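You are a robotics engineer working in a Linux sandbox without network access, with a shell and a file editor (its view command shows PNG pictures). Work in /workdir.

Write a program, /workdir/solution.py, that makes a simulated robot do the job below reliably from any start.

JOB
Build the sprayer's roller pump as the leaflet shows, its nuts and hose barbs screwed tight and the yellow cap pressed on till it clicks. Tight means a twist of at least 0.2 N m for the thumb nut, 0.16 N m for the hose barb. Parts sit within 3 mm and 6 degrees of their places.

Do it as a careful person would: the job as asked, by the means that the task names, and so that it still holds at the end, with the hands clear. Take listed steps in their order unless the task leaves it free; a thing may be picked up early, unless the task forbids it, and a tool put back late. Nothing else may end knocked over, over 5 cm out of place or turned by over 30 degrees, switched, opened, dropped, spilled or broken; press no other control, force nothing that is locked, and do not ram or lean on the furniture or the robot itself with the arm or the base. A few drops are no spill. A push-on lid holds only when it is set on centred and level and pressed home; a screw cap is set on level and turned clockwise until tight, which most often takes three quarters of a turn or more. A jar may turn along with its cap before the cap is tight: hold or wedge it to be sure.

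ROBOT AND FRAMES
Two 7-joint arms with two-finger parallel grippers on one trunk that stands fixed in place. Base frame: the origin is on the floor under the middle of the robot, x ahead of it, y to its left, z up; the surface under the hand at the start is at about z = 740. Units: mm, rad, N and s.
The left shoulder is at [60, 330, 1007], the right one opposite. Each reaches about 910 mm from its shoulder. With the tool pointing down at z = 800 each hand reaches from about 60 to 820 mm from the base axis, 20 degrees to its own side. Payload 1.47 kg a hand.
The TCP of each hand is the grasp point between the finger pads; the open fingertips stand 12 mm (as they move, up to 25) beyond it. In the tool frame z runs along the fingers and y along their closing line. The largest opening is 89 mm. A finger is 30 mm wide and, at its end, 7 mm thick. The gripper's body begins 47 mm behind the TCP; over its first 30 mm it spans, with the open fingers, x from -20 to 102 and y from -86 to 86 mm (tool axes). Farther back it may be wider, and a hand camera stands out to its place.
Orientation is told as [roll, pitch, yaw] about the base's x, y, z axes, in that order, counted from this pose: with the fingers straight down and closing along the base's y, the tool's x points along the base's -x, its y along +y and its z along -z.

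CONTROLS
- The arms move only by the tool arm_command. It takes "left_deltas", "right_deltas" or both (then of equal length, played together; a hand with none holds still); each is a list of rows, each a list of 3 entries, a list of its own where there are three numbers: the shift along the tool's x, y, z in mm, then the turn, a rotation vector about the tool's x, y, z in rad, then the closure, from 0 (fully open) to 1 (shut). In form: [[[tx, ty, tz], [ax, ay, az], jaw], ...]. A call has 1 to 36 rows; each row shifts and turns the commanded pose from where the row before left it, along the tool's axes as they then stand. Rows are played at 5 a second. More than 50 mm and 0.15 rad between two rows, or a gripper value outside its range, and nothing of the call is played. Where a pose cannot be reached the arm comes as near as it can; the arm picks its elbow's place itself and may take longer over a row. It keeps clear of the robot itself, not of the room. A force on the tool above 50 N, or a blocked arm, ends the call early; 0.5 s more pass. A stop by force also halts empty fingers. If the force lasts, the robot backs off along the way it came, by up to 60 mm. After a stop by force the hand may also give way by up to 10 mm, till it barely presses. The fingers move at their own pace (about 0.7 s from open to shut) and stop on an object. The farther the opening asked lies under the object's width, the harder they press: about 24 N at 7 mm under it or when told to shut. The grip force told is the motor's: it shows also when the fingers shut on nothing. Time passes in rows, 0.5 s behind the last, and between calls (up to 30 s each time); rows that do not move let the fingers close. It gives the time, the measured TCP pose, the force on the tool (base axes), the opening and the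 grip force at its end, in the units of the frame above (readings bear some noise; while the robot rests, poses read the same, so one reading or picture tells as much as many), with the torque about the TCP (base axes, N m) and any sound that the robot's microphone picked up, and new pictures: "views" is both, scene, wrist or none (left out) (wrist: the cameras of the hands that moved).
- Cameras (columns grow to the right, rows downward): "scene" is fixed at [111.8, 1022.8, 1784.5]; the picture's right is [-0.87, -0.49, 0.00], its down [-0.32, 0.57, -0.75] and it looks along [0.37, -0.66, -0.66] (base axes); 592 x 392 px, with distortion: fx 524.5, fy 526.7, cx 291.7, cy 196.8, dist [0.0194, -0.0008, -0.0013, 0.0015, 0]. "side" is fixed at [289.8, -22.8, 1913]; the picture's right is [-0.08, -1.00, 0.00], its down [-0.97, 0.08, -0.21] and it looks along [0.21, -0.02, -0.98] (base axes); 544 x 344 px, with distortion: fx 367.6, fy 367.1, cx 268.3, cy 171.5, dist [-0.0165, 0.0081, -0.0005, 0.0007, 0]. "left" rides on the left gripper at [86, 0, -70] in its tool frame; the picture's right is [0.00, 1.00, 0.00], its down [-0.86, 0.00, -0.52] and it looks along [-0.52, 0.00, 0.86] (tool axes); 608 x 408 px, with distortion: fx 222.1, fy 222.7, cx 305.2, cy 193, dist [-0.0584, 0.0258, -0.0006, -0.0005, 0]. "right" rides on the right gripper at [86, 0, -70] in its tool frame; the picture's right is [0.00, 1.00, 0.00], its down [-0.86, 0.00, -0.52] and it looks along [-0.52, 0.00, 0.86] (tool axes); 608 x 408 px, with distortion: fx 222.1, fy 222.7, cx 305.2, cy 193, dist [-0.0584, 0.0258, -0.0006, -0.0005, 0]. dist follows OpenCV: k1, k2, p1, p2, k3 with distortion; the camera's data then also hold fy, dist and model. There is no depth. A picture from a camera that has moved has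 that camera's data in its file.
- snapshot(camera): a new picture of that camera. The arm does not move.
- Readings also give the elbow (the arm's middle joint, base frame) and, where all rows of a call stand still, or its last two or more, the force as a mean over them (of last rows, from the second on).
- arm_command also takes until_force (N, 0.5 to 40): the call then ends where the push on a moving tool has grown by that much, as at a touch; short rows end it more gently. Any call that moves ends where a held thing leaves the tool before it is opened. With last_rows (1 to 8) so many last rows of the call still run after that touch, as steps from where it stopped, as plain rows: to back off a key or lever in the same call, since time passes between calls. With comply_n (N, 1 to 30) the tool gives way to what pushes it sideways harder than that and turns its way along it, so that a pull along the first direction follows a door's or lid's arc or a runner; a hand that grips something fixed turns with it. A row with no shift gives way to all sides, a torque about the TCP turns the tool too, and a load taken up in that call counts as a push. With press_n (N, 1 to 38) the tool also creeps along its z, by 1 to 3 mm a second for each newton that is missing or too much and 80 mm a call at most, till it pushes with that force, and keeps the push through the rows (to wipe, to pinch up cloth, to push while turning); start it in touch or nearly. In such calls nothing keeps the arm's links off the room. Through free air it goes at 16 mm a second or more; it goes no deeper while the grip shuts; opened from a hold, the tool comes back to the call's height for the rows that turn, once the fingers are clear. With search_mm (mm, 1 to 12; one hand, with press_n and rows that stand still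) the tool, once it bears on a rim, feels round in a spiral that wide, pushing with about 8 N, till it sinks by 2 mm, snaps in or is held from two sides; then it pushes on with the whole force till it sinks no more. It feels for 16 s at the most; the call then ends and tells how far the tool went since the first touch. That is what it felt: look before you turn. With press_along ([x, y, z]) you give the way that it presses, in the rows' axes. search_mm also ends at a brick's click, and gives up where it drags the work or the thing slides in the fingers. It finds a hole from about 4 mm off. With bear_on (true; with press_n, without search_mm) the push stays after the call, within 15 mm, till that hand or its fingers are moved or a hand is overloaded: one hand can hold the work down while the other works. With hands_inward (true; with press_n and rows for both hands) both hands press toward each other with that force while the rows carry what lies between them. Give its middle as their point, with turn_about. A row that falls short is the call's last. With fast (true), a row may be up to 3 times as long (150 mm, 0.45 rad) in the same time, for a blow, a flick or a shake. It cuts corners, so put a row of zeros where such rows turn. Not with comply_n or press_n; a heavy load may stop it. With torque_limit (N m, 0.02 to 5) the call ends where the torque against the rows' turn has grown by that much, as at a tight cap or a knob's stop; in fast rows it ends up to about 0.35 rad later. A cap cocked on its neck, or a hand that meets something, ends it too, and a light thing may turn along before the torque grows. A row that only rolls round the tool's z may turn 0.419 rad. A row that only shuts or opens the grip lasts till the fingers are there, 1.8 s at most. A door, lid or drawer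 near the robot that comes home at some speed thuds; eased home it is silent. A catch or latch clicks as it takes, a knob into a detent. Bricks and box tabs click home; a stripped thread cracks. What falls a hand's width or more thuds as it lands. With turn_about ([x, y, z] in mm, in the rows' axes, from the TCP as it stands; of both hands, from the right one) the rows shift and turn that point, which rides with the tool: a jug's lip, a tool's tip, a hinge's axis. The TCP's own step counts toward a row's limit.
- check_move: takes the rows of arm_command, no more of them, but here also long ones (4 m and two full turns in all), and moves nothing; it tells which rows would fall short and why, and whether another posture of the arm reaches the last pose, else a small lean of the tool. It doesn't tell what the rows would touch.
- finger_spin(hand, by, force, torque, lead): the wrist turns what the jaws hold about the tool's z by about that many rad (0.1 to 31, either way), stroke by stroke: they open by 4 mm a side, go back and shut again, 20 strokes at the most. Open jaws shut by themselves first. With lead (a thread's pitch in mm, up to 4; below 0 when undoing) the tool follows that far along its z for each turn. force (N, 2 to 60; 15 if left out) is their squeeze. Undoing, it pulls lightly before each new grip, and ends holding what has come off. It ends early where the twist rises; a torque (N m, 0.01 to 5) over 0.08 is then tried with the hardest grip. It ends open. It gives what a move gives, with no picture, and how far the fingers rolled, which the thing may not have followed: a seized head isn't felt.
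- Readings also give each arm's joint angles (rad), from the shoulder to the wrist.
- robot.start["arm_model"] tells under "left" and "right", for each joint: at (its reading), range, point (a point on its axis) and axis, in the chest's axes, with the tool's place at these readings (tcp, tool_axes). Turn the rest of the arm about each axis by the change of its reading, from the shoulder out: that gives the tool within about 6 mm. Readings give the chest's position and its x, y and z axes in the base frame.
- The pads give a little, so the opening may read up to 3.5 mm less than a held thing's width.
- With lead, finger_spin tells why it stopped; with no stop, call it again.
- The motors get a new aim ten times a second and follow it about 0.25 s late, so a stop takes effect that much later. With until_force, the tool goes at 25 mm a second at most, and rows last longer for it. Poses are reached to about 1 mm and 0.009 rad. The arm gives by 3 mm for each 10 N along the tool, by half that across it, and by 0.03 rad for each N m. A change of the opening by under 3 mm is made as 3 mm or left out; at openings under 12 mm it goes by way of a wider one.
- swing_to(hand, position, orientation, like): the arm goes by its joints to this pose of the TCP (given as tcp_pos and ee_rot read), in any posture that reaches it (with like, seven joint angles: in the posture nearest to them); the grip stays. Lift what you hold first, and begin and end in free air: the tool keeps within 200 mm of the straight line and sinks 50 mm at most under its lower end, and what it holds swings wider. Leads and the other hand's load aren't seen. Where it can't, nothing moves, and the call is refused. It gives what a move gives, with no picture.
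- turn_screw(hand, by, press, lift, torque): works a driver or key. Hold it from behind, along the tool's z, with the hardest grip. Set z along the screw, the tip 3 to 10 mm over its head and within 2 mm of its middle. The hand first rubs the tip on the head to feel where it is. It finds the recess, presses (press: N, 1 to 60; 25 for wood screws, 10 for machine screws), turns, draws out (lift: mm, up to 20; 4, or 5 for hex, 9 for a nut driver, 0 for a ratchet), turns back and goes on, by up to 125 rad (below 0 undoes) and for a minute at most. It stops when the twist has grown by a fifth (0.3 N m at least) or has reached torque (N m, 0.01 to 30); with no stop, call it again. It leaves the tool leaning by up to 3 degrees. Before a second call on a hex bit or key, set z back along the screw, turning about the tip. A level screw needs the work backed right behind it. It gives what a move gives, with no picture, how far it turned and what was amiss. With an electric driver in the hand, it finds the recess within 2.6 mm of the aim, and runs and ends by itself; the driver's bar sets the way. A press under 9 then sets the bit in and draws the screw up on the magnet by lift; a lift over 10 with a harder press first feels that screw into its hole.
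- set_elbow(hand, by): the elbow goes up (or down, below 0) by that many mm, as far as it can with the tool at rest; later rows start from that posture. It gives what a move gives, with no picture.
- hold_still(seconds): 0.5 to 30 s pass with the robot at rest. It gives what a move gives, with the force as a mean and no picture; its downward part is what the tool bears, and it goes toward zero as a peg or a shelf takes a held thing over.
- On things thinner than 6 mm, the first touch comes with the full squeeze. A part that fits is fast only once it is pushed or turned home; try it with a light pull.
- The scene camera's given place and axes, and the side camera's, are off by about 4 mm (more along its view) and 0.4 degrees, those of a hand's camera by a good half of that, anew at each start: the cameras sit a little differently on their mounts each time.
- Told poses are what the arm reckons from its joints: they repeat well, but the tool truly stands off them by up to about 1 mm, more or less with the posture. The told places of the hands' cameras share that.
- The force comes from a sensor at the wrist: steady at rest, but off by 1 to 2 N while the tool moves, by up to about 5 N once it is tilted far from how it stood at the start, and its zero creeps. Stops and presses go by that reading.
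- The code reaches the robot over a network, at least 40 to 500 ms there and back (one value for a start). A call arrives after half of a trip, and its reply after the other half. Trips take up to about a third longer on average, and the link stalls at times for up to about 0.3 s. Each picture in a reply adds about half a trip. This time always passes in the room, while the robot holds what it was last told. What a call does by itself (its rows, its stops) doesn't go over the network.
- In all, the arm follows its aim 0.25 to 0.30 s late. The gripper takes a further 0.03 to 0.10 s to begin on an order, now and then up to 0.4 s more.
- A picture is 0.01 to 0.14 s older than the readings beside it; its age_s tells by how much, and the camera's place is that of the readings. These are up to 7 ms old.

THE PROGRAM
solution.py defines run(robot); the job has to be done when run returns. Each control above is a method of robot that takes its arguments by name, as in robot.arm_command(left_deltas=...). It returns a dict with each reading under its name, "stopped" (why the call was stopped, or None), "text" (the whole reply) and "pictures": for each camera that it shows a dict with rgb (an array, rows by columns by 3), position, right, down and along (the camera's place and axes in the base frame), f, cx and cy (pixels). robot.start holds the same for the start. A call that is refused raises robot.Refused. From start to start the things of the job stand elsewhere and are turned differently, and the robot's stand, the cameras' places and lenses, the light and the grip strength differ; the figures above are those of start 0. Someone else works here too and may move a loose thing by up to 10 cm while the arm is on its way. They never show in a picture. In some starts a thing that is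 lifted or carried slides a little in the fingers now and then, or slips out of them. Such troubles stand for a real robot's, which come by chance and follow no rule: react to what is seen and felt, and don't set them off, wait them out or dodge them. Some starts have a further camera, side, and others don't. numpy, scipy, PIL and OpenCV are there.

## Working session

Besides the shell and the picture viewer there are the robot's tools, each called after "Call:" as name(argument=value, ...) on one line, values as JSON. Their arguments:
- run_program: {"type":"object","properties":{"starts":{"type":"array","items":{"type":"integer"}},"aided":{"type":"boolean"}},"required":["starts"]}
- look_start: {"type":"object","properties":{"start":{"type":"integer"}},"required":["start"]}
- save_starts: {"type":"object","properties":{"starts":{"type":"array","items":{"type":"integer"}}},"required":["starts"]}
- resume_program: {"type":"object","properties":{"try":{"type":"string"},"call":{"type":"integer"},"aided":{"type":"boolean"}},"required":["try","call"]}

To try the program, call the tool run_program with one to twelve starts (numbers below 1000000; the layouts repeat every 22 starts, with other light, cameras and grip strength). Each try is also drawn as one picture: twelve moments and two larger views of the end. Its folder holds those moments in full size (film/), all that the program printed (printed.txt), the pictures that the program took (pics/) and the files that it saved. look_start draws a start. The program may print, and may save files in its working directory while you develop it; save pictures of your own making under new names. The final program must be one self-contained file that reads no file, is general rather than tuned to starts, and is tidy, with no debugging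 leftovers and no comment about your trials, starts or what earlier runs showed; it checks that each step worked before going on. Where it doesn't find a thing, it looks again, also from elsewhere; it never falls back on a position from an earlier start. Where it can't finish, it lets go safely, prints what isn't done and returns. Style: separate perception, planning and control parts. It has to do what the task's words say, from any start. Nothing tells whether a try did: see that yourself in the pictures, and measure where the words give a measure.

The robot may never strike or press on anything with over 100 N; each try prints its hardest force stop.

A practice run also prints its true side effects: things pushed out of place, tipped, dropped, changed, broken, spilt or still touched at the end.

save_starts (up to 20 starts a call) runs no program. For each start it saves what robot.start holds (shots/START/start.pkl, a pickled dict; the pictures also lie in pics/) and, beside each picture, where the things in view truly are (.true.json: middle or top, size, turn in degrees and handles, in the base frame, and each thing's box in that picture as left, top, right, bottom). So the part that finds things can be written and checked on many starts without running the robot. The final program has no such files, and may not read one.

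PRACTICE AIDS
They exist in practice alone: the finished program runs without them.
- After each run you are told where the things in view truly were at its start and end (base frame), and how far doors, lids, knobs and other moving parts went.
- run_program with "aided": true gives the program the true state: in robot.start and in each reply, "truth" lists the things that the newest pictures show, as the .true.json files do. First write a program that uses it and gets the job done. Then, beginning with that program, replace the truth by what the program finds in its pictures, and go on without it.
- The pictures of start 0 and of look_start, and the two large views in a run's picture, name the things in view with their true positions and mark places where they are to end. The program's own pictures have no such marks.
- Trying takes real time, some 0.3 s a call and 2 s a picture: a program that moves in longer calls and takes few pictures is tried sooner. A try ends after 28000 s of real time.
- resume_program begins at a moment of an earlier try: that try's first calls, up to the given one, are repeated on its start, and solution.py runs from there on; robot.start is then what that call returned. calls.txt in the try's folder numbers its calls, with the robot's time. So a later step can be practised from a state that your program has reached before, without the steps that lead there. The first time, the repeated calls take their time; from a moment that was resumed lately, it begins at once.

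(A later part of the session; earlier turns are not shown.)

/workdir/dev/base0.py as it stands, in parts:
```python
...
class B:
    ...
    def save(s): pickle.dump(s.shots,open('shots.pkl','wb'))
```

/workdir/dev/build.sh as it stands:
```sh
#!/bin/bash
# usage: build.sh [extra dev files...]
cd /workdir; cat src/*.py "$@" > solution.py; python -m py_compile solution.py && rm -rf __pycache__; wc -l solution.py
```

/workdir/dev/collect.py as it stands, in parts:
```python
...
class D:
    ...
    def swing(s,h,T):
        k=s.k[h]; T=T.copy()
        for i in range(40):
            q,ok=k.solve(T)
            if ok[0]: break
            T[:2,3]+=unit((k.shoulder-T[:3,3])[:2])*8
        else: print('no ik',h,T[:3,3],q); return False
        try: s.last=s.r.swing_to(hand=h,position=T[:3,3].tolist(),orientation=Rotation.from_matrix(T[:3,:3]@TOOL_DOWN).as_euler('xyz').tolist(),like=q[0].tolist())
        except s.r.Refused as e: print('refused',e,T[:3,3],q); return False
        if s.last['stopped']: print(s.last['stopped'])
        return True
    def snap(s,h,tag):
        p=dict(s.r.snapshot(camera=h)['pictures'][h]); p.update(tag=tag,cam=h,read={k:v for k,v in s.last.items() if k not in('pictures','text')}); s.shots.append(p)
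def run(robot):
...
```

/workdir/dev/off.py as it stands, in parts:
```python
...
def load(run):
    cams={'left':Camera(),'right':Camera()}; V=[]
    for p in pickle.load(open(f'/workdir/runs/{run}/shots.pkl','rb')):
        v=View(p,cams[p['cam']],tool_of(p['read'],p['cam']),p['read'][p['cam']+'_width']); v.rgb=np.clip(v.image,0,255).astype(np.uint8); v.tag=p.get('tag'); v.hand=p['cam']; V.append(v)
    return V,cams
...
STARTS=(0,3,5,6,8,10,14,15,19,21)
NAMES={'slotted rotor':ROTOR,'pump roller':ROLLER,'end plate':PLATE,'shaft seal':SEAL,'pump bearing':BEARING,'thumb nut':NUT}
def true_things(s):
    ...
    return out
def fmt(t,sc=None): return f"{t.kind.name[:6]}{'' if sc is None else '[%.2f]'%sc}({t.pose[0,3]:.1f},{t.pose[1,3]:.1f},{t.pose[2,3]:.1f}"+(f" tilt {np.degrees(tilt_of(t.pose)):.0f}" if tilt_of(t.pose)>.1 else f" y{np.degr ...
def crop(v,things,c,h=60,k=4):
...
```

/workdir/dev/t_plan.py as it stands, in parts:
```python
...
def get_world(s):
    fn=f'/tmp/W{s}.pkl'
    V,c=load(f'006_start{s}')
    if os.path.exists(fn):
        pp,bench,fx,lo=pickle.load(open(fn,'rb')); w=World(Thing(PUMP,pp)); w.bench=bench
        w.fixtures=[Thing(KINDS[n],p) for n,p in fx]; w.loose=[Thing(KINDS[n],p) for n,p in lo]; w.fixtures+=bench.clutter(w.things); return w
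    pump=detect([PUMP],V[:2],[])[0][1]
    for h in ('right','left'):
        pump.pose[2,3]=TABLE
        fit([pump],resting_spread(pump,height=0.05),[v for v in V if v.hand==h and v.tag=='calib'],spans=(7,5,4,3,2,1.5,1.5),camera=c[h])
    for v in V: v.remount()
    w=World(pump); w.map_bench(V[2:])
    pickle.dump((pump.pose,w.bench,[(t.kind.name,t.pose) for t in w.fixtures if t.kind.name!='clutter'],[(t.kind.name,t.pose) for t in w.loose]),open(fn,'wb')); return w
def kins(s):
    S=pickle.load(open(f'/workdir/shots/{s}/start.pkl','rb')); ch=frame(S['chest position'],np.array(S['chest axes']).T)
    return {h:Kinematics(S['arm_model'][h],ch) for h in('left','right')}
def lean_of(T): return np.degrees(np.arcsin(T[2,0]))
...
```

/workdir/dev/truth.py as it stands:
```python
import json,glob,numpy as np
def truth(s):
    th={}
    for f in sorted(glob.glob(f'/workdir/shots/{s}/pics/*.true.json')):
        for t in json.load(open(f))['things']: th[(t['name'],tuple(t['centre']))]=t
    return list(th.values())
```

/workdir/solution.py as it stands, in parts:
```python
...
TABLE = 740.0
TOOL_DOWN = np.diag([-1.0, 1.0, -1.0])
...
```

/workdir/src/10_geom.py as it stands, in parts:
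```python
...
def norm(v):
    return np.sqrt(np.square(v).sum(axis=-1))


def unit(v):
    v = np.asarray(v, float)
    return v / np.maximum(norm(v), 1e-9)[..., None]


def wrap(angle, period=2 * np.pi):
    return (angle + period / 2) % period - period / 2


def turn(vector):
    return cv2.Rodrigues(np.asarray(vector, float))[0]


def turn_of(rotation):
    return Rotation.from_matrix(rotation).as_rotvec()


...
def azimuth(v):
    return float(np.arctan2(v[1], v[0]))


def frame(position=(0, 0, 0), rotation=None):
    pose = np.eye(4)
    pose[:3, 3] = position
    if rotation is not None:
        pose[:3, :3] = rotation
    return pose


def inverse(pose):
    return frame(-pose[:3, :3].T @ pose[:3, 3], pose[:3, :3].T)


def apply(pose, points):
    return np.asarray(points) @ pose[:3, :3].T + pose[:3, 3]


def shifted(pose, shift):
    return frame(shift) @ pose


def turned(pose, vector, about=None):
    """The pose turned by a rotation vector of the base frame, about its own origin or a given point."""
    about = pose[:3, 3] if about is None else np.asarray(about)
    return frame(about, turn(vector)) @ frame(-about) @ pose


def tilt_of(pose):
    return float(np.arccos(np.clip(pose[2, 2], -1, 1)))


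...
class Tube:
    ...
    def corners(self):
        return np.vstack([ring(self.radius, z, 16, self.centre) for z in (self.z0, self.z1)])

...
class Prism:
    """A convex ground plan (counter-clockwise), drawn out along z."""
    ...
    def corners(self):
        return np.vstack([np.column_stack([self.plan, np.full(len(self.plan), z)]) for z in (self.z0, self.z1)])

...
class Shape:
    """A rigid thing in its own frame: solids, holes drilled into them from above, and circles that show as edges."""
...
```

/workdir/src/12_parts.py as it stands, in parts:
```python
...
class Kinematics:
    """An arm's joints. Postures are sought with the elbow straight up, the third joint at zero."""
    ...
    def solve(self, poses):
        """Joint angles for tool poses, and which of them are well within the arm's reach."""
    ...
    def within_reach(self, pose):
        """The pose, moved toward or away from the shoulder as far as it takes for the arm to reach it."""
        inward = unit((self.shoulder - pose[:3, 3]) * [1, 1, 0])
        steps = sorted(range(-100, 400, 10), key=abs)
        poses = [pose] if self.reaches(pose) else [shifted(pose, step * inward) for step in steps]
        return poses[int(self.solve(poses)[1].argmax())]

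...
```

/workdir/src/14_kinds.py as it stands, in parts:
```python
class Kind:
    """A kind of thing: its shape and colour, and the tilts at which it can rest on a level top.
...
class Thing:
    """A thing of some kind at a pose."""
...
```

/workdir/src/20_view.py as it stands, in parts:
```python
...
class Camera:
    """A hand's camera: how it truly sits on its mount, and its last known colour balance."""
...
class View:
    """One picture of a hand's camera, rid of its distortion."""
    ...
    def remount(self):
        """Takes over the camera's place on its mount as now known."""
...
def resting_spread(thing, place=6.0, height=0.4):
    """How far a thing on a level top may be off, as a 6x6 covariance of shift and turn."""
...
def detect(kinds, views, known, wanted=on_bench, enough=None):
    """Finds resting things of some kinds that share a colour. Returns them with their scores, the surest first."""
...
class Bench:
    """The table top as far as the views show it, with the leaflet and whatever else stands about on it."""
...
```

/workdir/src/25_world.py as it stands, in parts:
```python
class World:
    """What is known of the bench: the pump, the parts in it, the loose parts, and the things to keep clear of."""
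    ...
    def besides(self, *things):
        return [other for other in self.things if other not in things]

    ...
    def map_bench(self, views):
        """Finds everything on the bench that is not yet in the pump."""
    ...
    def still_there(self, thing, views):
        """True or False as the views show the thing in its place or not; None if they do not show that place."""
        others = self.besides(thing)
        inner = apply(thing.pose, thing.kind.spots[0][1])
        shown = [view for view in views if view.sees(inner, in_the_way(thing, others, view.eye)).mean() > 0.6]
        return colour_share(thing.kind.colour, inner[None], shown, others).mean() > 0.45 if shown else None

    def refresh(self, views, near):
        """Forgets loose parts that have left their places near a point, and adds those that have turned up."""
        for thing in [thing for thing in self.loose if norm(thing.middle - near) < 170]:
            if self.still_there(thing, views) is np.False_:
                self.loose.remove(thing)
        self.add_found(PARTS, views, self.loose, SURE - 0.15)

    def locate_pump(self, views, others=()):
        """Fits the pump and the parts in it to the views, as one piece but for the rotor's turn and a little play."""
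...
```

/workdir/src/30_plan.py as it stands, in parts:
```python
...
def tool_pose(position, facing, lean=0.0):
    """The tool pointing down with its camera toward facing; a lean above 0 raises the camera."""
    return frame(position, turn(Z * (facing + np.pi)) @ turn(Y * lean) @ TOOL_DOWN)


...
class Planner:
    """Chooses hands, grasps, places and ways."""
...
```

```bash
cd /workdir && cat > /tmp/l.py <<'E'
exec(open('/workdir/dev/off.py').read())
for r in ('004_start0','005_start0'):
    S=pickle.load(open(f'/workdir/runs/{r}/shots.pkl','rb'))
    print(r,[(i,p.get('tag'),np.round(p['position']).tolist()) for i,p in enumerate(S)][:40])
E
python /tmp/l.py; cat runs/005_start0/printed.txt | head -20; ls runs/005_start0/film runs/005_start0/pics | head -30
```

```text
004_start0 [(0, 'leaf', [647.0, 21.0, 1010.0]), (1, 'leaf', [706.0, 80.0, 971.0]), (2, 'leaf', [705.0, 57.0, 971.0]), (3, 'h', [498.0, 3.0, 971.0]), (4, 'h', [551.0, 2.0, 990.0]), (5, 'h', [375.0, 1.0, 919.0]), (6, 'h', [601.0, -103.0, 972.0]), (7, 'h', [599.0, -158.0, 941.0]), (8, 'plate', [485.0, 442.0, 924.0]), (9, 'rings', [594.0, 260.0, 873.0]), (10, 'rotor', [575.0, 337.0, 912.0]), (11, 'rotor', [666.0, 335.0, 992.0]), (12, 'barb', [652.0, -200.0, 896.0]), (13, 'nut', [380.0, -133.0, 896.0]), (14, 'nut', [296.0, -131.0, 852.0])]
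005_start0 [(0, 'leaf', [350.0, 156.0, 1127.0]), (1, 'leaf', [350.0, 156.0, 1127.0]), (2, 'h', [517.0, -25.0, 946.0]), (3, 'h', [568.0, -81.0, 946.0]), (4, 'h', [652.0, -70.0, 946.0]), (5, 'h', [688.0, 1.0, 946.0]), (6, 'h', [651.0, 73.0, 946.0]), (7, 'h', [575.0, 85.0, 946.0]), (8, 'plate', [582.0, 303.0, 848.0]), (9, 'plate', [655.0, 443.0, 870.0]), (10, 'rings', [592.0, 142.0, 830.0]), (11, 'rotor', [578.0, 233.0, 828.0]), (12, 'grip', [430.0, -178.0, 1049.0]), (13, 'grip', [430.0, -179.0, 1049.0]), (14, 'own', [431.0, 65.0, 1031.0]), (15, 'grip', [430.0, -179.0, 1049.0]), (16, 'grip', [430.0, -179.0, 1049.0]), (17, 'grip', [430.0, -179.0, 1049.0]), (18, 'own', [430.0, 236.0, 1030.0])]
{'stopped': None, 'text': 'left hand would fall short: row 2 (row 2: the arm is stretched; short by 304.0 mm and 0.0 rad; no clear posture reaches the last pose from here)', 'left hand would fall short': 'row 2 (row 2: the arm is stretched; short by 304.0 mm and 0.0 rad; no clear posture reaches the last pose from here)', 'pictures': {}}
swing right [ 400 -420 1050] ik [-0.26 -0.43 -0.    2.22  0.    1.35 -2.9 ] 0.0 got [-0.22 -0.43 -0.04  2.22 -0.01  1.35 -2.89] [ 0.  -0.5 -0.5] [ 0.002 -0.001 -0.   ] dt 2.7 real 1.8
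dict_keys(['stopped', 'text', 't', 'left_tcp_pos', 'left_ee_rot', 'left_contact_force', 'left_wrist_torque', 'left_width', 'left_grasp_force', 'left_joint angles', 'left_elbow', 'right_tcp_pos', 'right_ee_rot', 'right_contact_force', 'right_wrist_torque', 'right_width', 'right_grasp_force', 'right_joint angles', 'right_elbow', 'chest position', 'chest axes', 'pictures'])
REFUSED it found no way there; nothing moved [ 0.41  1.11 -0.17  0.66 -0.03  0.89 -2.76] 0.04487928721094485
  snap real 0.7
REFUSED it found no way there; nothing moved [ 0.46  1.29 -0.17  0.3  -0.03  1.07 -2.68] 0.18454424484438442
  snap real 0.6
swing left [598.  -1. 875.] ik [ 0.55  0.63  0.    1.42 -0.    1.09 -2.29] 0.0 got [ 0.56  0.64 -0.01  1.4   0.01  1.1  -2.3 ] [ 0.3  0.2 -0.3] [ 0.003  0.006 -0.003] dt 3.1 real 1.3
  snap real 1.2
swing left [599.  -2. 875.] ik [ 0.55  0.64 -0.    1.41 -0.    1.1  -1.39] 0.0 got [ 0.54  0.64  0.02  1.4  -0.01  1.1  -1.38] [0.1 0.1 0. ] [ 0.004  0.    -0.001] dt 2.3 real 1.2
  snap real 0.5
swing left [601.  -2. 875.] ik [ 0.55  0.65 -0.    1.4  -0.    1.1  -0.39] 0.0 got [ 0.54  0.65  0.01  1.39 -0.01  1.1  -0.39] [ 0.6 -0.2  0. ] [0.    0.003 0.003] dt 2.3 real 1.4
  snap real 0.7
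swing left [602.  -0. 875.] ik [ 0.55  0.65 -0.    1.4  -0.    1.1   0.55] 0.0 got [0.55 0.65 0.   1.4  0.   1.1  0.55] [-0.2  0.3 -0.1] [-0.002  0.002  0.001] dt 2.3 real 1.4
  snap real 0.9
swing left [601.   2. 875.] ik [ 0.55  0.64 -0.    1.41 -0.    1.09  1.5 ] 0.0 got [ 0.55  0.64 -0.    1.41  0.01  1.09  1.5 ] [-0.  -0.2 -0.1] [-0.004  0.     0.   ] dt 2.3 real 1.3
  snap real 0.7
swing left [599.   2. 875.] ik [ 0.55  0.63 -0.    1.42 -0.    1.09  2.4 ] 0.0 got [ 0.54  0.63  0.01  1.42 -0.    1.09  2.4 ] [-0.2 -0.2 -0.1] [-0.002  0.001 -0.002] dt 2.2 real 1.3
  snap real 0.7
swing left [582. 410. 818.] ik [-0.02  0.4  -0.    2.   -0.58  0.83 -1.17] 0.0 got [-0.02  0.4   0.    1.99 -0.58  0.83 -1.17] [-0.4  0.1  0.1] [0.001 0.003 0.   ] dt 5.2 real 3.0
runs/005_start0/film:
00_0s.png
01_6s.png
02_22s.png
03_28s.png
04_38s.png
05_46s.png
06_59s.png
07_64s.png
08_77s.png
09_83s.png
10_96s.png
11_98s.png

runs/005_start0/pics:
000_left.json
000_left.png
000_right.json
000_right.png
000_scene.json
000_scene.png
000_side.json
000_side.png
004_left.json
004_left.png
006_left.json
006_left.png
009_left.json
009_left.png
011_left.json
```

```bash
cd /workdir && cat > /tmp/l.py <<'E'
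exec(open('/workdir/dev/off.py').read())
S=pickle.load(open(f'/workdir/runs/004_start0/shots.pkl','rb'))
im=S[1]['rgb']
Image.fromarray(cv2.resize(im[0:260,80:530],None,fx=3,fy=3,interpolation=cv2.INTER_CUBIC)).save('/tmp/a.png')
E
python /tmp/l.py
```

```text
(no output)
```

View /tmp/a.png

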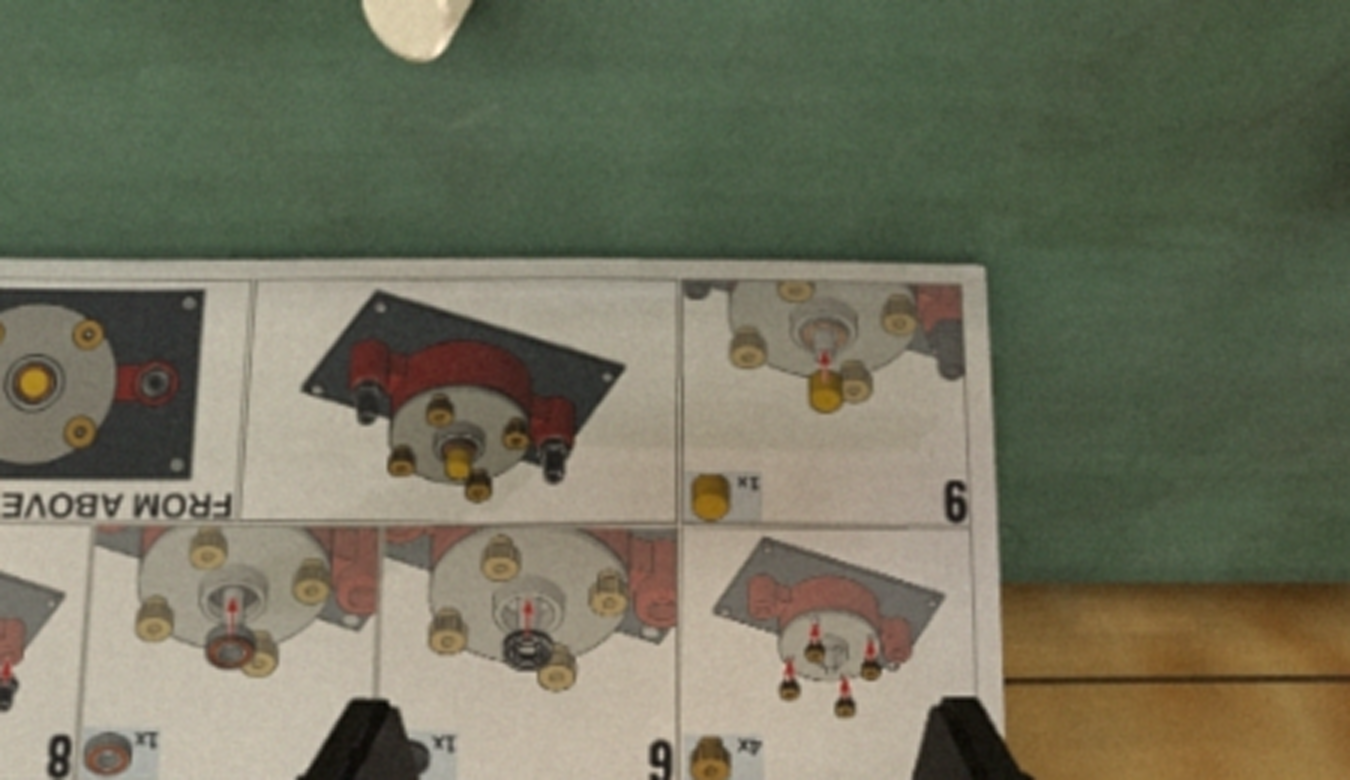

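```bash
cd /workdir && cat > src/40_control.py <<'E'


# ======================================================================================================================
# Control
# ======================================================================================================================

WIDEST = 89.0
SQUEEZE = 8.0


class Setback(Exception):
    """A step did not work; the job may go on with another try."""


class Rig:
    """The robot, its two arms and its latest readings."""

    def __init__(self, robot):
        self.robot, self.reading = robot, robot.start
        chest = frame(robot.start['chest position'], np.transpose(robot.start['chest axes']))
        self.arms = {hand: Arm(self, hand, Kinematics(robot.start['arm_model'][hand], chest))
                     for hand in ('left', 'right')}

    def call(self, control, **arguments):
        try:
            reply = getattr(self.robot, control)(**arguments)
        except self.robot.Refused as refusal:
            raise Setback(f'{control} was refused: {refusal}') from None
        self.reading = {**self.reading, **reply}
        return reply


class Arm:
    """An arm with its gripper and camera. aim is the rotation that the arm was last told to give the tool."""

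    def __init__(self, rig, hand, kinematics):
        self.rig, self.hand, self.kinematics, self.camera = rig, hand, kinematics, Camera()
        self.aim, self.opening = self.tool[:3, :3], WIDEST

    def read(self, name):
        return np.array(self.rig.reading[f'{self.hand}_{name}'])

    @property
    def tool(self):
        return frame(self.read('tcp_pos'), Rotation.from_euler('xyz', self.read('ee_rot')).as_matrix() @ TOOL_DOWN)

    @property
    def width(self):
        return float(self.read('width'))

    def view(self, reply):
        return View(reply['pictures'][self.hand], self.camera, self.tool, self.width)

    def look(self):
        return self.view(self.rig.call('snapshot', camera=self.hand))

    def play(self, steps, **options):
        """Plays shifts and turns that are given in base axes. Returns the reply."""
        rows = []
        for shift, spin in steps:
            rows.append([(shift @ self.aim).tolist(), (spin @ self.aim).tolist(), max(0.0, 1 - self.opening / WIDEST)])
            self.aim = turn(spin) @ self.aim
        reply = self.rig.call('arm_command', **{f'{self.hand}_deltas': rows}, **options)
        if norm(turn_of(self.aim @ self.tool[:3, :3].T)) > 0.03:
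            self.aim = self.tool[:3, :3]
        return reply

    def stay(self, rows=1, **options):
        return self.play([(np.zeros(3), np.zeros(3))] * rows, **options)

    def head_for(self, goal, step, **options):
        """Moves the tool along a straight line. Returns the reply."""
        shift, spin = goal[:3, 3] - self.tool[:3, 3], turn_of(goal[:3, :3] @ self.tool[:3, :3].T)
        count = int(np.clip(np.ceil(max(norm(shift) / step, norm(spin) / 0.12)), 1, 35))
        return self.play([(shift / count, spin / count)] * count + [(np.zeros(3), np.zeros(3))], **options)

    def arrived(self, goal, reply):
        if reply['stopped'] or norm(goal[:3, 3] - self.tool[:3, 3]) > 8:
            raise Setback(f"the {self.hand} arm did not get there: {reply['stopped'] or 'it fell short'}")

    def move(self, goal, step=25.0):
        self.arrived(goal, self.head_for(goal, step))

    def settle(self, goal):
        """Brings the tool to the goal as exactly as the arm allows."""
        for _ in range(3):
            miss = inverse(self.tool) @ goal
            if norm(miss[:3, 3]) < 0.25 and norm(turn_of(miss[:3, :3])) < 0.003:
                break
            self.move(goal, 15)

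    def swing(self, goal):
        posture, _ = self.kinematics.solve(goal)
        orientation = Rotation.from_matrix(goal[:3, :3] @ TOOL_DOWN).as_euler('xyz')
        reply = self.rig.call('swing_to', hand=self.hand, position=goal[:3, 3].tolist(),
                              orientation=orientation.tolist(), like=posture[0].tolist())
        self.aim = self.tool[:3, :3] if reply['stopped'] else goal[:3, :3]
        self.arrived(goal, reply)

    def feel(self, goal, force=4.0, step=4.0):
        """Moves toward the goal until the tool touches something. Returns how far short of the goal it stopped."""
        way = unit(goal[:3, 3] - self.tool[:3, 3])
        self.head_for(goal, step, until_force=force)
        return float(way @ (goal[:3, 3] - self.tool[:3, 3]))

    def open_to(self, opening):
        self.opening = float(np.clip(opening, 0, WIDEST))
        self.stay(2)

    def grip(self, width):
        self.open_to(width - SQUEEZE)

    def holds(self, width):
        return -4.5 < self.width - width < 2

    def spin(self, angle, **options):
        reply = self.rig.call('finger_spin', hand=self.hand, by=angle, **options)
        self.aim, self.opening = self.tool[:3, :3], self.width
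        return reply
E
cat > src/50_job.py <<'E'


# ======================================================================================================================
# The job
# ======================================================================================================================

SURVEY = ((-220, 100), (-220, 380), (-50, 380), (110, 350), (110, 90), (-50, 130))
SIDES = {'left': 1, 'right': -1}


@dataclass
class Hold:
    """A part in the fingers: its pose in the tool frame, and its width between them."""
    thing: Thing
    in_tool: np.ndarray
    width: float

    def follow(self, tool):
        self.thing.pose = tool @ self.in_tool
        return self.thing

    def tool_for(self, pose):
        return pose @ inverse(self.in_tool)


def held_spread(tool, across, along, pitch, spin):
    axes = block_diag(tool[:3, :3], tool[:3, :3])
    return axes @ np.diag([across, 0.3, along, 0.005, pitch, spin]) ** 2 @ axes.T


class Builder:

    def __init__(self, robot):
        self.rig = Rig(robot)
        self.arm = self.world = self.planner = self.hold = None
        self.open_seats = list(SEATS)

    def park(self, arm):
        side = SIDES[arm.hand]
        pose = tool_pose([330, side * 480, 1020], np.pi + side * (np.pi / 2 + 0.5))
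        self.travel(pose) if self.planner else arm.swing(pose)

    def take_turn(self, hand):
        if self.arm and self.arm.hand != hand:
            self.park(self.arm)
        self.arm = self.rig.arms[hand]

    def travel(self, goal, stop_above=False):
        arm = self.arm
        load = apply(self.hold.in_tool, self.hold.thing.kind.shape.corners) if self.hold else None
        first, *poses = self.planner.way(arm.hand, arm.tool, arm.read('joint angles'), goal, arm.width, load)
        if norm(first[:3, 3] - arm.tool[:3, 3]) > 1:
            arm.move(first)
        for pose in poses:
            arm.swing(pose)
        if not stop_above and norm(goal[:3, 3] - arm.tool[:3, 3]) > 2:
            arm.move(goal)

    def survey(self):
        views = [arm.view(self.rig.robot.start) for arm in self.rig.arms.values()]
        pump = detect([PUMP], views, [])[0][1]
        self.arm, views = self.rig.arms['left'], []
        for hand in ('right', 'left'):
            self.take_turn(hand)
            arm, close = self.arm, []
            for x, y in SURVEY:
                place = pump.pose[:3, 3] + [x, SIDES[hand] * y, 220]
                arm.swing(arm.kinematics.within_reach(tool_pose(place, 0, 0.4)))
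                views.append(arm.look())
            bearing = azimuth(pump.middle - arm.kinematics.shoulder)
            for quarter in range(4):
                arm.swing(tool_pose(pump.pose[:3, 3] + 155 * Z, bearing + (quarter + 2.5) * np.pi / 2))
                close.append(arm.look())
            pump.pose[2, 3] = TABLE
            fit([pump], resting_spread(pump, height=0.05), close, spans=(7, 5, 4, 3, 2, 1.5, 1.5), camera=arm.camera)
            views += close
        for view in views:
            view.remount()
        self.world = World(pump)
        self.world.map_bench(views)
        self.planner = Planner(self.world, {hand: arm.kinematics for hand, arm in self.rig.arms.items()})

    def pick(self, plan):
        arm, thing, grasp = self.arm, plan.thing, plan.grasp
        offset = grasp.tool[:3, 3] - thing.middle
        self.travel(shifted(grasp.tool, 60 * Z), stop_above=True)
        arm.open_to(grasp.opening)
        views = [arm.look()]
        there = self.world.still_there(thing, views)
        others = self.world.besides(thing)
        edges = fit([thing], resting_spread(thing, 3.0), views, others)
        note('A', thing, there, edges)
        if not there:
            self.world.refresh(views, thing.middle)
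            raise Setback('the part has been moved')
        goal = frame(thing.middle + offset, grasp.tool[:3, :3])
        arm.move(shifted(goal, (thing.corners[:, 2].max() + 10 - goal[2, 3] + 25) * Z))
        short = arm.feel(goal, step=5)
        if short > 2:
            arm.move(shifted(goal, 60 * Z))
            raise Setback('the fingers touched something')
        views.append(arm.look())
        edges = fit([thing], resting_spread(thing, 2.0, 0.6), views, others, spans=(3, 2.5, 1.5, 1.5))
        note('B', thing, edges)
        arm.settle(frame(thing.middle + offset, grasp.tool[:3, :3]))
        arm.grip(grasp.width)
        if not arm.holds(grasp.width):
            arm.open_to(grasp.opening)
            arm.move(shifted(goal, 60 * Z))
            raise Setback('the fingers missed the part')
        closing = arm.tool[:3, 1]
        thing.pose = shifted(thing.pose, closing * (closing @ (arm.tool[:3, 3] - thing.middle)))
        self.world.loose.remove(thing)
        self.hold = Hold(thing, inverse(arm.tool) @ thing.pose, grasp.width)
        self.check_hold('C', arm.look())
        arm.move(shifted(arm.tool, 30 * Z), 10)

    def check_hold(self, tag, view):
        seen = Thing(self.hold.thing.kind, self.hold.follow(view.tool).pose)
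        edges = fit([seen], held_spread(view.tool, 2, 3, 0.05, 0.05), [view], self.world.things)
        note_hold(tag, self, view, seen, edges)

    def set_down(self, plan):
        arm, hold = self.arm, self.hold
        self.travel(shifted(plan.release, 25 * Z))
        self.check_hold('D', arm.look())
        short = arm.feel(shifted(plan.release, -3 * Z), 3, 2.5)
        note('down', hold.follow(arm.tool), short)
        self.let_go(6)
        thing = hold.thing
        thing.pose = plan.goal
        self.world.loose.append(thing)

    def let_go(self, gap):
        arm = self.arm
        self.hold.follow(arm.tool)
        arm.open_to(self.hold.width + 2 * gap)
        self.hold = None
        arm.move(shifted(arm.tool, 50 * Z), 15)

    def insert(self, plan):
        arm, hold, seat, world = self.arm, self.hold, plan.seat, self.world
        spin = azimuth(plan.goal[:3, 0]) - azimuth(seat.pose(world)[:3, 0])

        def tool_at(height):
            return hold.tool_for(shifted(turned(seat.pose(world), Z * spin), (height - seat.height) * Z))

        self.travel(tool_at(seat.entry + 45), stop_above=True)
        views = [arm.look()]
        self.check_hold('D', views[0])
        note('pump', world.pump, world.locate_pump(views, [hold.follow(arm.tool)]))
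        arm.move(tool_at(seat.entry + 6))
        views = [arm.look()]
        self.check_hold('E', views[0])
        note('pump', world.pump, world.locate_pump(views, [hold.follow(arm.tool)]))
        arm.settle(tool_at(seat.entry + 4))
        self.check_hold('F', arm.look())
        touches = seat.kind is not ROLLER
        short = arm.feel(tool_at(seat.release - 3 * touches), 4, 2.5) - 3 * touches
        note('in', hold.follow(arm.tool), short)
        if short > 2.5 and seat.kind in (ROTOR, ROLLER, PLATE):
            reply = arm.stay(3, press_n=8, search_mm=4)
            short = arm.feel(shifted(arm.tool, (tool_at(seat.release - 3 * touches)[2, 3] - arm.tool[2, 3]) * Z), 4, 2.5)
            note('in', hold.follow(arm.tool), short)
        self.finish_seat(plan, tool_at)
        thing = hold.thing
        thing.pose = turned(seat.pose(world), Z * spin)
        world.seated.append(thing)
        self.open_seats.remove(seat)
        note('pump', world.pump, world.locate_pump([arm.look()]))

    def finish_seat(self, plan, tool_at):
        self.let_go(3.5)

    def advance(self):
        kind = self.open_seats[0].kind
        seats = [seat for seat in self.open_seats if seat.kind is kind]
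        things = [thing for thing in self.world.loose if thing.kind is kind]
        plan = self.planner.plan(things, seats, self.arm.hand)
        if not plan:
            raise RuntimeError('no plan')
        plan.goal = plan.release @ inverse(plan.grasp.tool) @ plan.thing.pose
        self.take_turn(plan.hand)
        self.pick(plan)
        self.insert(plan) if plan.seat else self.set_down(plan)
E
cat > dev/hook.py <<'E'


import pickle, time, traceback, os
np.set_printoptions(precision=2, suppress=True, linewidth=200)
KINDS = {k.name: k for k in PARTS + (PUMP, ROLLER_RACK, ROTOR_BLOCK, TENT)}
NAMES = {'slotted rotor': ROTOR, 'pump roller': ROLLER, 'end plate': PLATE, 'shaft seal': SEAL, 'pump bearing': BEARING, 'thumb nut': NUT}
DEV = dict(n=0, truth=[], shots=[], cpu=time.process_time())
def fmt(t):
    return (f"{t.kind.name[:9]}({t.pose[0,3]:.1f},{t.pose[1,3]:.1f},{t.pose[2,3]:.1f}" + (f" tilt {np.degrees(tilt_of(t.pose)):.0f}" if tilt_of(t.pose) > .1
            else f" y{np.degrees(wrap(azimuth(t.pose[:3,0]),t.kind.period)):.1f}" if t.kind.period else '') + ")")
def true_of(thing):
    c = [t for t in DEV['truth'] if NAMES.get(t['name']) is thing.kind]
    return min(c, key=lambda t: norm(thing.middle - t['centre']), default=None)
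def note(tag, thing, *more):
    t = true_of(thing)
    print('   #', tag, fmt(thing), *[f'{m:.2f}' if isinstance(m, float) else m for m in more],
          *(['err', thing.middle - t['centre'], 'tilt', t['tilt'], 'yaw', t['yaw']] if t else []))
def note_hold(tag, b, view, seen, edges):
    th = b.hold.thing; R = view.tool[:3, :3]; t = true_of(th)
    print('   #', tag, 'held mid', apply(inverse(view.tool), th.middle), 'seen-', (seen.middle - th.middle) @ R, np.degrees(turn_of(seen.pose[:3, :3] @ th.pose[:3, :3].T) @ R), '%.2f' % edges,
          *(['true-', (t['centre'] - th.middle) @ R, 'tilt', t['tilt'], 'yaw', t['yaw']] if t else []))
_call = Rig.call
def call(self, control, **a):
    DEV['n'] += 1; cpu = time.process_time() - DEV['cpu']
    try: r = _call(self, control, **a)
    except Setback as e: print(DEV['n'], 'REFUSED', e, a); raise
    DEV['cpu'] = time.process_time()
    if 'truth' in r and r.get('pictures'): DEV['truth'] = r['truth']
    h = a.get('hand') or a.get('camera') or ('left' if 'left_deltas' in a else 'right'); arm = self.arms[h]
    if control == 'snapshot':
        p = dict(r['pictures'][h]); p.update(tag=DEV['n'], cam=h, truth=r.get('truth'), read={k: v for k, v in self.reading.items() if k not in ('pictures', 'text', 'truth', 'arm_model')})
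        if SAVE_SHOTS: pickle.dump(p, open(f"shot{DEV['n']}.pkl", 'wb'))
        return r
    opts = {k: v for k, v in a.items() if k not in ('hand', 'position', 'orientation', 'like') and 'deltas' not in k}
    extra = {k: v for k, v in r.items() if not k.startswith(('left_', 'right_', 'chest')) and k not in ('text', 't', 'pictures', 'truth') and v}
    print(DEV['n'], h[0], control[:5], len(a.get(h + '_deltas', [])) or '', opts or '', f"t{r['t']:.0f}", arm.read('tcp_pos'), 'F', arm.read('contact_force'), 'w', arm.width, extra or '', f'cpu{cpu:.1f}' if cpu > 1 else '')
    return r
Rig.call = call
def save(b):
    w = b.world; pack = lambda ts: [(t.kind.name, t.pose, t.kind.shape.solids[0].plan if t.kind.name == 'clutter' else None) for t in ts]
    pickle.dump(dict(n=DEV['n'], start={k: v for k, v in b.rig.reading.items() if k not in ('pictures', 'truth')}, pump=w.pump.pose, top=w.bench.top.plan,
        fixtures=pack(w.fixtures), loose=pack(w.loose), seated=pack(w.seated), seats=[SEATS.index(s) for s in b.open_seats], hand=b.arm.hand,
        arms={h: (a.aim, a.opening, a.camera.mount, a.camera.gain) for h, a in b.rig.arms.items()}), open(f"state{DEV['n']}.pkl", 'wb'))
    print('== state', DEV['n'], 'next', b.open_seats[0].kind.name if b.open_seats else None)
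def restore(robot, fn):
    s = pickle.load(open(fn, 'rb')); DEV['n'] = s['n']
    for k, v in s['start'].items(): robot.start.setdefault(k, v)
    b = Builder(robot); w = b.world = World(Thing(PUMP, s['pump']))
    un = lambda ts: [Thing(KINDS[n] if pl is None else Kind('clutter', 1, Shape([Prism(pl, 0, 200)]), 'pale'), p) for n, p, pl in ts]
    w.bench = Bench.__new__(Bench); w.bench.top = Prism(s['top'], -1e4, 1e4); w.bench.patches = []
    w.fixtures, w.loose, w.seated = un(s['fixtures']), un(s['loose']), un(s['seated'])
    b.open_seats = [SEATS[i] for i in s['seats']]; b.arm = b.rig.arms[s['hand']]
    for h, a in b.rig.arms.items(): a.aim, a.opening, a.camera.mount, a.camera.gain = s['arms'][h]
    b.planner = Planner(w, {h: a.kinematics for h, a in b.rig.arms.items()})
    return b
E
cat > dev/run1.py <<'E'
SAVE_SHOTS = True
def run(robot):
    b = restore(robot, RESUME) if RESUME else Builder(robot)
    try:
        if not RESUME:
            b.survey(); print([fmt(t) for t in b.world.things]); save(b)
        for _ in range(MOVES):
            try: b.advance()
            except Setback as e:
                print('SETBACK', e)
                if b.hold: break
            save(b)
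            if not b.open_seats or b.open_seats[0].kind.name == UNTIL: break
    except Exception: traceback.print_exc(file=__import__('sys').stdout)
E
cat > dev/mk.sh <<'E'
#!/bin/bash
# usage: mk.sh RESUME MOVES UNTIL [runfile]
cd /workdir; r=None; [ "$1" != "-" ] && r="'/workdir/runs/$1.pkl'"
echo "RESUME, MOVES, UNTIL = $r, $2, '$3'" > /tmp/cfg.py
dev/build.sh dev/hook.py /tmp/cfg.py ${4:-dev/run1.py}
E
chmod +x dev/mk.sh; dev/mk.sh - 3 x; python dev/t_plan.py "[21,14]"
```

```text
1659 solution.py
21 16s 28 rotl>12(6.1) rotl(0.5) roll(1.4) roll(1.7) rolr(1.5) rolr(1.7) rolr(1.4) rolr(1.5) rolr>12(5.4) rolr(1.5) rolr>24(6.1) rolr(1.6) endl(0.8) thul(1.1) thur(0.7) thur>24(6.1) thur(0.5) thul>12(6.0) thur(0.6) sear>12(5.6) sear(1.3) beal(1.6) hosr>-34(6.4) hosr(0.8) hosr>(5.2) hosr>-34(7.8) hosl(0.8) capl(0.9)
14 10s 26 rotl(0.5) roll(1.4) roll(1.7) roll(1.7) rolr(1.7) rolr(1.5) rolr(1.4) rolr(1.5) rolr>12(5.9) roll(1.4) endl(0.8) thul(0.6) thur(0.6) thur>12(6.1) thul(0.6) thur>(5.4) thul(0.6) seal(1.4) beal(1.4) hosr>-34(7.0) hosr(0.9) hosr>14(8.0) hosl>-34(8.9) hosl(0.8) capr>24(7.3) capl(1.0)
```

Call:
run_program(starts=[14], aided=true)

```text
start 14: the program ran to its end; ended at 187 s after 122 calls; force stops 0; side effects: none; picture: runs/007_start14/film.png
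truly, at the start (base frame, mm): slotted rotor middle [673.0, 306.0, 795.0], turned 170.0 degrees; pump roller middle [388.0, 67.0, 762.0], turned 9.0 degrees; pump roller middle [569.0, -323.0, 762.0], turned 39.0 degrees; pump roller middle [656.0, -93.0, 762.0], turned 19.0 degrees; pump roller middle [754.0, -125.0, 762.0], turned 69.0 degrees; pump roller middle [706.0, -195.0, 762.0], turned 68.0 degrees; pump roller middle [405.0, 140.0, 762.0], turned 134.0 degrees; pump roller middle [478.0, -102.0, 762.0], turned -87.0 degrees; pump roller middle [585.0, -226.0, 766.0], turned -90.0 degrees; end plate middle [514.0, 474.0, 752.0], turned -110.0 degrees; shaft seal middle [466.0, 232.0, 744.0], turned -42.0 degrees; pump bearing middle [659.0, 484.0, 745.0], turned -122.0 degrees; thumb nut middle [687.0, -316.0, 751.0], turned 84.0 degrees; thumb nut middle [632.0, -351.0, 751.0], turned -77.0 degrees; thumb nut middle [446.0, 28.0, 751.0], turned -118.0 degrees; thumb nut middle [786.0, -237.0, 751.0], turned -80.0 degrees
truly, at the end (base frame, mm): slotted rotor middle [600.0, 100.0, 808.0], turned 138.0 degrees; pump roller middle [621.0, 124.0, 792.0], turned 83.0 degrees; pump roller middle [569.0, -323.0, 762.0], turned 39.0 degrees; pump roller middle [656.0, -93.0, 762.0], turned 19.0 degrees; pump roller middle [754.0, -125.0, 762.0], turned 69.0 degrees; pump roller middle [706.0, -195.0, 762.0], turned 68.0 degrees; pump roller middle [632.0, 101.0, 792.0], turned 146.0 degrees; pump roller middle [478.0, -102.0, 762.0], turned -87.0 degrees; pump roller middle [585.0, -226.0, 766.0], turned -90.0 degrees; end plate middle [514.0, 474.0, 752.0], turned -110.0 degrees; shaft seal middle [466.0, 232.0, 744.0], turned -42.0 degrees; pump bearing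 middle [659.0, 484.0, 745.0], turned -122.0 degrees; thumb nut middle [687.0, -316.0, 751.0], turned 84.0 degrees; thumb nut middle [632.0, -351.0, 751.0], turned -77.0 degrees; thumb nut middle [446.0, 28.0, 751.0], turned -118.0 degrees; thumb nut middle [786.0, -237.0, 751.0], turned -80.0 degrees
 of": [2.967, -3.316]} 
105 l arm_c 2  t167 [387.3  68.3 794. ] F [ 0.1  0.2 -0.3] w 32.9 {"left joints allow a turn about the tool's z of": [2.967, -3.316]} 
106 l arm_c 2  t168 [387.7  68.1 795.5] F [ 0.1  0.  -0.3] w 32.9 {"left joints allow a turn about the tool's z of": [2.967, -3.316]} 
107 l arm_c 2  t169 [387.7  68.1 795.4] F [ 0.1  0.  -0.2] w 18.8 {"left joints allow a turn about the tool's z of": [2.967, -3.316]} 
   # C held mid [-0.19  0.   33.63] seen- [-0.29 -0.14  0.18] [ 0.01 -0.23 -0.  ] 0.50 true- [ 1.18 -0.92 -0.23] tilt 0 yaw 9.0
109 l arm_c 4  t171 [387.3  68.2 825.4] F [ 0.1  0.2 -0.4] w 18.8 {"left joints allow a turn about the tool's z of": [2.967, -3.142]} 
110 l arm_c 7  t173 [388.6  68.1 950.8] F [ 0.   0.1 -0.4] w 18.8 {"left joints allow a turn about the tool's z of": [2.967, -3.142]} 
111 l swing   t176 [622.8 125.  950.6] F [ 0.  -0.2 -0.3] w 18.8  
   # D held mid [-0.19 -0.   33.63] seen- [-0.32 -0.13  1.02] [ 0.04  2.58 -0.16] 0.71 true- [ 0.43  0.16 -1.03] tilt 0 yaw 84.0
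   # pump pump body(600.4,101.6,740.3 y-0.2) 0.82
113 l arm_c 4  t177 [622.9 126.3 877.1] F [ 0.2  0.1 -0.4] w 18.8 {"left joints allow a turn about the tool's z of": [4.363, -2.618]} 
   # E held mid [-0.19  0.   33.63] seen- [-0.34 -0.15  0.83] [ 0.02  2.1  -0.07] 0.68 true- [ 0.49 -0.72 -0.53] tilt 0 yaw 84.0
   # pump pump body(600.1,101.2,739.8 y-0.3) 0.80
115 l arm_c 2  t179 [622.2 124.6 875.3] F [ 0.1  0.1 -0.4] w 18.8 {"left joints allow a turn about the tool's z of": [4.363, -2.618]} 
116 l arm_c 2  t180 [621.6 125.6 875.2] F [-0.1  0.2 -0.4] w 18.8 {"left joints allow a turn about the tool's z of": [4.363, -2.618]} 
117 l arm_c 2  t181 [622.7 125.3 874.3] F [ 0.   0.1 -0.4] w 18.8 {"left joints allow a turn about the tool's z of": [4.363, -2.618]} 
   # F held mid [-0.19 -0.   33.63] seen- [-0.45 -0.16  1.15] [ 0.02  2.33 -0.08] 0.77 true- [ 0.96 -0.63 -0.34] tilt 1 yaw 84.0
119 l arm_c 14 {'until_force': 4} t184 [622.4 124.7 842.9] F [-1.2 -1.6 -0.4] w 18.8 {"left joints allow a turn about the tool's z of": [4.363, -2.618]} 
   # in roller(622.4,124.4,787.3) 0.41 err [-9.68 23.46 17.27] tilt 0 yaw 146.0
120 l arm_c 2  t186 [623.  125.4 843.3] F [-0.3  0.1 -0.4] w 26.0 {"left joints allow a turn about the tool's z of": [4.363, -2.618]} 
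121 l arm_c 5  t187 [622.  125.1 893.6] F [-0.2  0.2 -0.2] w 26.0 {"left joints allow a turn about the tool's z of": [4.363, -2.618]} 
   # pump pump body(600.4,101.0,740.0 y-0.3) 0.81
== state 122 next roller
```

```bash
cd /workdir && sed -e 's/ {"left joints.*//; s/ {"right joints.*//' runs/007_start14/printed.txt | sed -n '22,95p' | cut -c1-170
```

```text
41 l swing   t60 [600.3  99.5 895.3] F [-0.1 -0.3 -0.4] w 88.7  
['pump body(600.2,100.9,740.0 y-0.2)', 'leaflet(828.3,92.5,740.0 tilt 90)', 'rack(559.0,-160.2,740.0 y-0.1)', 'block(550.3,316.4,739.3 y-0.2)', 'clutter(0.0,0.0,740.0)', 
== state 42 next rotor
43 l swing   t72 [673.6 306.7 903.7] F [ 0.  -0.4 -0.2] w 88.7  cpu8.6
44 l arm_c 2  t74 [673.5 306.6 903.6] F [-0.2 -0.2 -0.2] w 28.9
   # A rotor(673.5,307.1,738.9 y-10.4) True 0.82 err [ 0.36  1.   -0.57] tilt 0 yaw 170.0
46 l arm_c 2  t75 [673.1 307.3 884.6] F [-0.1  0.  -0.1] w 28.9
47 l arm_c 10 {'until_force': 4.0} t78 [672.8 307.2 844.2] F [-0.1 -0.2 -0.3] w 28.9
   # B rotor(674.1,306.9,740.0 y-10.5) 0.79 err [0.83 0.82 0.47] tilt 0 yaw 170.0
49 l arm_c 2  t79 [674.  307.2 845.2] F [ 0.1 -0.1 -0.2] w 28.9
50 l arm_c 2  t80 [672.9 306.7 845.1] F [-0.1  0.  -0.5] w 28.9
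51 l arm_c 2  t81 [674.5 306.7 845.6] F [ 0.1  0.  -0.1] w 28.9
52 l arm_c 2  t83 [674.5 306.7 845.5] F [-0.1  0.  -0.2] w 14.8
   # C held mid [-0.57  0.   50.03] seen- [-0.03 -0.66 -0.23] [-0.2   0.37 -0.03] 0.81 true- [-0.83 -0.54 -0.52] tilt 1 yaw 170.0
54 l arm_c 4  t84 [674.4 306.8 874.7] F [-0.1 -0.2 -3.6] w 14.8
55 l arm_c 7  t87 [ 674.4  306.6 1001. ] F [-0.1  0.  -3.5] w 14.8
56 l swing   t88 [ 601.2  100.8 1000.6] F [-0.1 -0.2 -3.6] w 14.8  
   # D held mid [-0.57  0.   50.03] seen- [-0.39  0.12 -0.84] [-0.22  0.18  0.27] 0.81 true- [-1.25  0.75 -0.42] tilt 1 yaw 135.0
   # pump pump body(600.0,101.1,740.3 y-0.3) 0.81
58 l arm_c 5  t90 [600.9 101.2 909.5] F [ 0.   0.  -3.6] w 14.8
   # E held mid [-0.57  0.   50.03] seen- [-0.7  -0.58 -0.12] [-0.16  0.29 -0.  ] 0.77 true- [-1.19 -0.02  0.49] tilt 1 yaw 135.0
   # pump pump body(600.5,101.1,740.1 y-0.2) 0.82
60 l arm_c 2  t91 [601.2 100.2 906.6] F [ 0.  -0.2 -3.5] w 14.8
61 l arm_c 2  t92 [601.1 100.4 906.6] F [-0.1  0.  -3.5] w 14.8
62 l arm_c 2  t93 [601.5 102.  907.9] F [-0.3  0.  -3.6] w 14.8
   # F held mid [-0.57  0.   50.03] seen- [-0.45 -0.84 -0.46] [-0.14  0.36 -0.07] 0.76 true- [-1.18 -0.06 -0.12] tilt 1 yaw 135.0
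64 l arm_c 23 {'until_force': 4} t95 [601.6 101.6 901.8] F [ 0.2  0.2 -3.6] w 14.8 {'stopped': "stopped in row 5 (left hand): the force on the tool changed by as much as 
   # in rotor(601.3,102.1,796.3 y-0.2) 43.61 err [ 0.95 -1.07 -6.22] tilt 1 yaw 135.0
65 l arm_c 3 {'press_n': 8, 'search_mm': 4} t115 [601.3  96.7 857.5] F [-1.7  6.6  3.7] w 14.8
66 l arm_c 2 {'until_force': 4} t116 [601.   97.7 856.9] F [-0.9  0.3 -2.9] w 14.8 {'stopped': "stopped in row 2 (left hand): the force on the tool changed by as much as 
   # in rotor(600.6,98.9,751.4 y0.9) 1.70 err [  0.35  -4.62 -51.12] tilt 1 yaw 135.0
67 l arm_c 2  t118 [601.3  96.4 857.1] F [ 0.   0.1 -0.3] w 21.7
68 l arm_c 5  t119 [601.3  96.4 907.2] F [ 0.1  0.  -0.2] w 21.7
   # pump pump body(600.5,100.9,740.0 y-0.2) 0.81
== state 69 next roller
70 l swing   t123 [403.6 141.4 885.2] F [-0.1  0.1 -0.1] w 21.7  cpu1.4
71 l arm_c 2  t124 [403.8 141.4 885.2] F [ 0.   0.1 -0.2] w 33.6
   # A roller(405.2,141.6,739.5) True 0.72 err [ 0.16  1.62 -0.5 ] tilt 0 yaw 134.0
73 l arm_c 4  t126 [405.4 141.9 818.4] F [-0.1 -0.4 -0.1] w 33.6
74 l arm_c 6 {'until_force': 4.0} t128 [405.7 141.2 794.6] F [ 0.   0.1 -0.2] w 33.6
   # B roller(403.9,141.8,739.5) 0.66 err [-1.06  1.79 -0.47] tilt 0 yaw 134.0
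76 l arm_c 2  t129 [403.8 141.7 794.3] F [ 0.1  0.  -0.4] w 33.6
77 l arm_c 2  t130 [403.6 141.8 794.3] F [ 0.   0.  -0.1] w 33.6
78 l arm_c 2  t131 [403.8 141.6 794.5] F [-0.2  0.  -0.2] w 33.6
79 l arm_c 2  t133 [404.9 142.3 795.6] F [-0.2  0.  -0.5] w 18.8
   # C held mid [-0.58  0.   34.07] seen- [-0.28 -0.06  0.51] [ 0.01  1.01 -0.02] 0.56 true- [ 1.69 -0.22 -0.47] tilt 0 yaw 134.0
81 l arm_c 4  t134 [404.4 142.2 825.3] F [ 0.1 -0.1 -0.3] w 18.8
82 l arm_c 7  t137 [404.6 141.4 951.6] F [-0.2 -0.1 -0.7] w 18.8
83 l swing   t139 [633.9 101.8 951.1] F [-0.2  0.2 -0.5] w 18.8  
   # D held mid [-0.58  0.   34.07] seen- [-0.18 -0.17  1.48] [ 0.03  2.57 -0.14] 0.72 true- [ 1.56 -0.42 -0.97] tilt 0 yaw 149.0
   # pump pump body(600.7,101.5,739.7 y-0.2) 0.83
85 l arm_c 4  t140 [633.7 100.8 877.4] F [ 0.  -0.1 -0.5] w 18.8
   # E held mid [-0.58  0.   34.07] seen- [ 0.16 -0.18  0.66] [ 0.01  2.45 -0.06] 0.54 true- [ 1.79 -0.49 -0.67] tilt 0 yaw 149.0
   # pump pump body(600.4,100.8,739.9 y-0.2) 0.81
87 l arm_c 2  t142 [633.2 101.9 875.3] F [ 0.3 -0.2 -0.5] w 18.8
88 l arm_c 2  t143 [633.6 100.8 875.4] F [ 0.   0.1 -0.5] w 18.8
89 l arm_c 2  t144 [633.7 100.7 875.4] F [ 0.2  0.3 -0.5] w 18.8
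   # F held mid [-0.58  0.   34.07] seen- [ 0.22 -0.16  0.57] [ 0.01  2.42 -0.05] 0.55 true- [ 1.82 -0.63 -0.67] tilt 0 yaw 149.0
91 l arm_c 14 {'until_force': 4} t146 [633.4 101.  868.1] F [-0.4  0.  -0.1] w 18.8 {'stopped': "stopped in row 5 (left hand): the force on the tool changed by as much as
   # in roller(632.7,101.2,812.0) 24.98 err [-2.21  0.23 -7.97] tilt 0 yaw 149.0
92 l arm_c 3 {'press_n': 8, 'search_mm': 4} t150 [632.5 101.1 839.7] F [-0.2  0.1  0.2] w 18.8 {'stopped': 'stopped in row 3 (left hand): it sank and bears again, or is h
93 l arm_c 3 {'until_force': 4} t152 [632.4 101.  842.6] F [-0.2 -0.1 -0.6] w 18.8
   # in roller(632.4,101.3,786.5) 0.52 err [ -2.81   0.3  -33.48] tilt 0 yaw 149.0
94 l arm_c 2  t153 [632.4 101.  842.6] F [-0.3 -0.2 -0.4] w 25.6
95 l arm_c 5  t155 [631.9 100.8 893. ] F [-0.1  0.2 -0.1] w 25.6
   # pump pump body(600.5,100.9,739.9 y-0.2) 0.84
== state 96 next roller
97 l arm_c 3  t157 [632.4 100.5 920. ] F [ 0.3  0.1 -0.3] w 25.6
98 l swing   t159 [386.9  67.2 919.9] F [-0.1  0.   0. ] w 25.6  
99 l arm_c 2  t161 [387.   67.3 919.8] F [-0.1  0.  -0.1] w 32.9
   # A roller(388.4,68.5,739.6) True 0.94 err [ 0.37  1.49 -0.37] tilt 0 yaw 9.0
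101 l arm_c 6  t163 [388.   68.7 819.4] F [ 0.  -0.2 -0.3] w 32.9
102 l arm_c 6 {'until_force': 4.0} t164 [388.4  67.9 794.4] F [ 0.3  0.2 -0.1] w 32.9
   # B roller(387.7,68.4,739.8) 0.61 err [-0.31  1.36 -0.23] tilt 0 yaw 9.0
```

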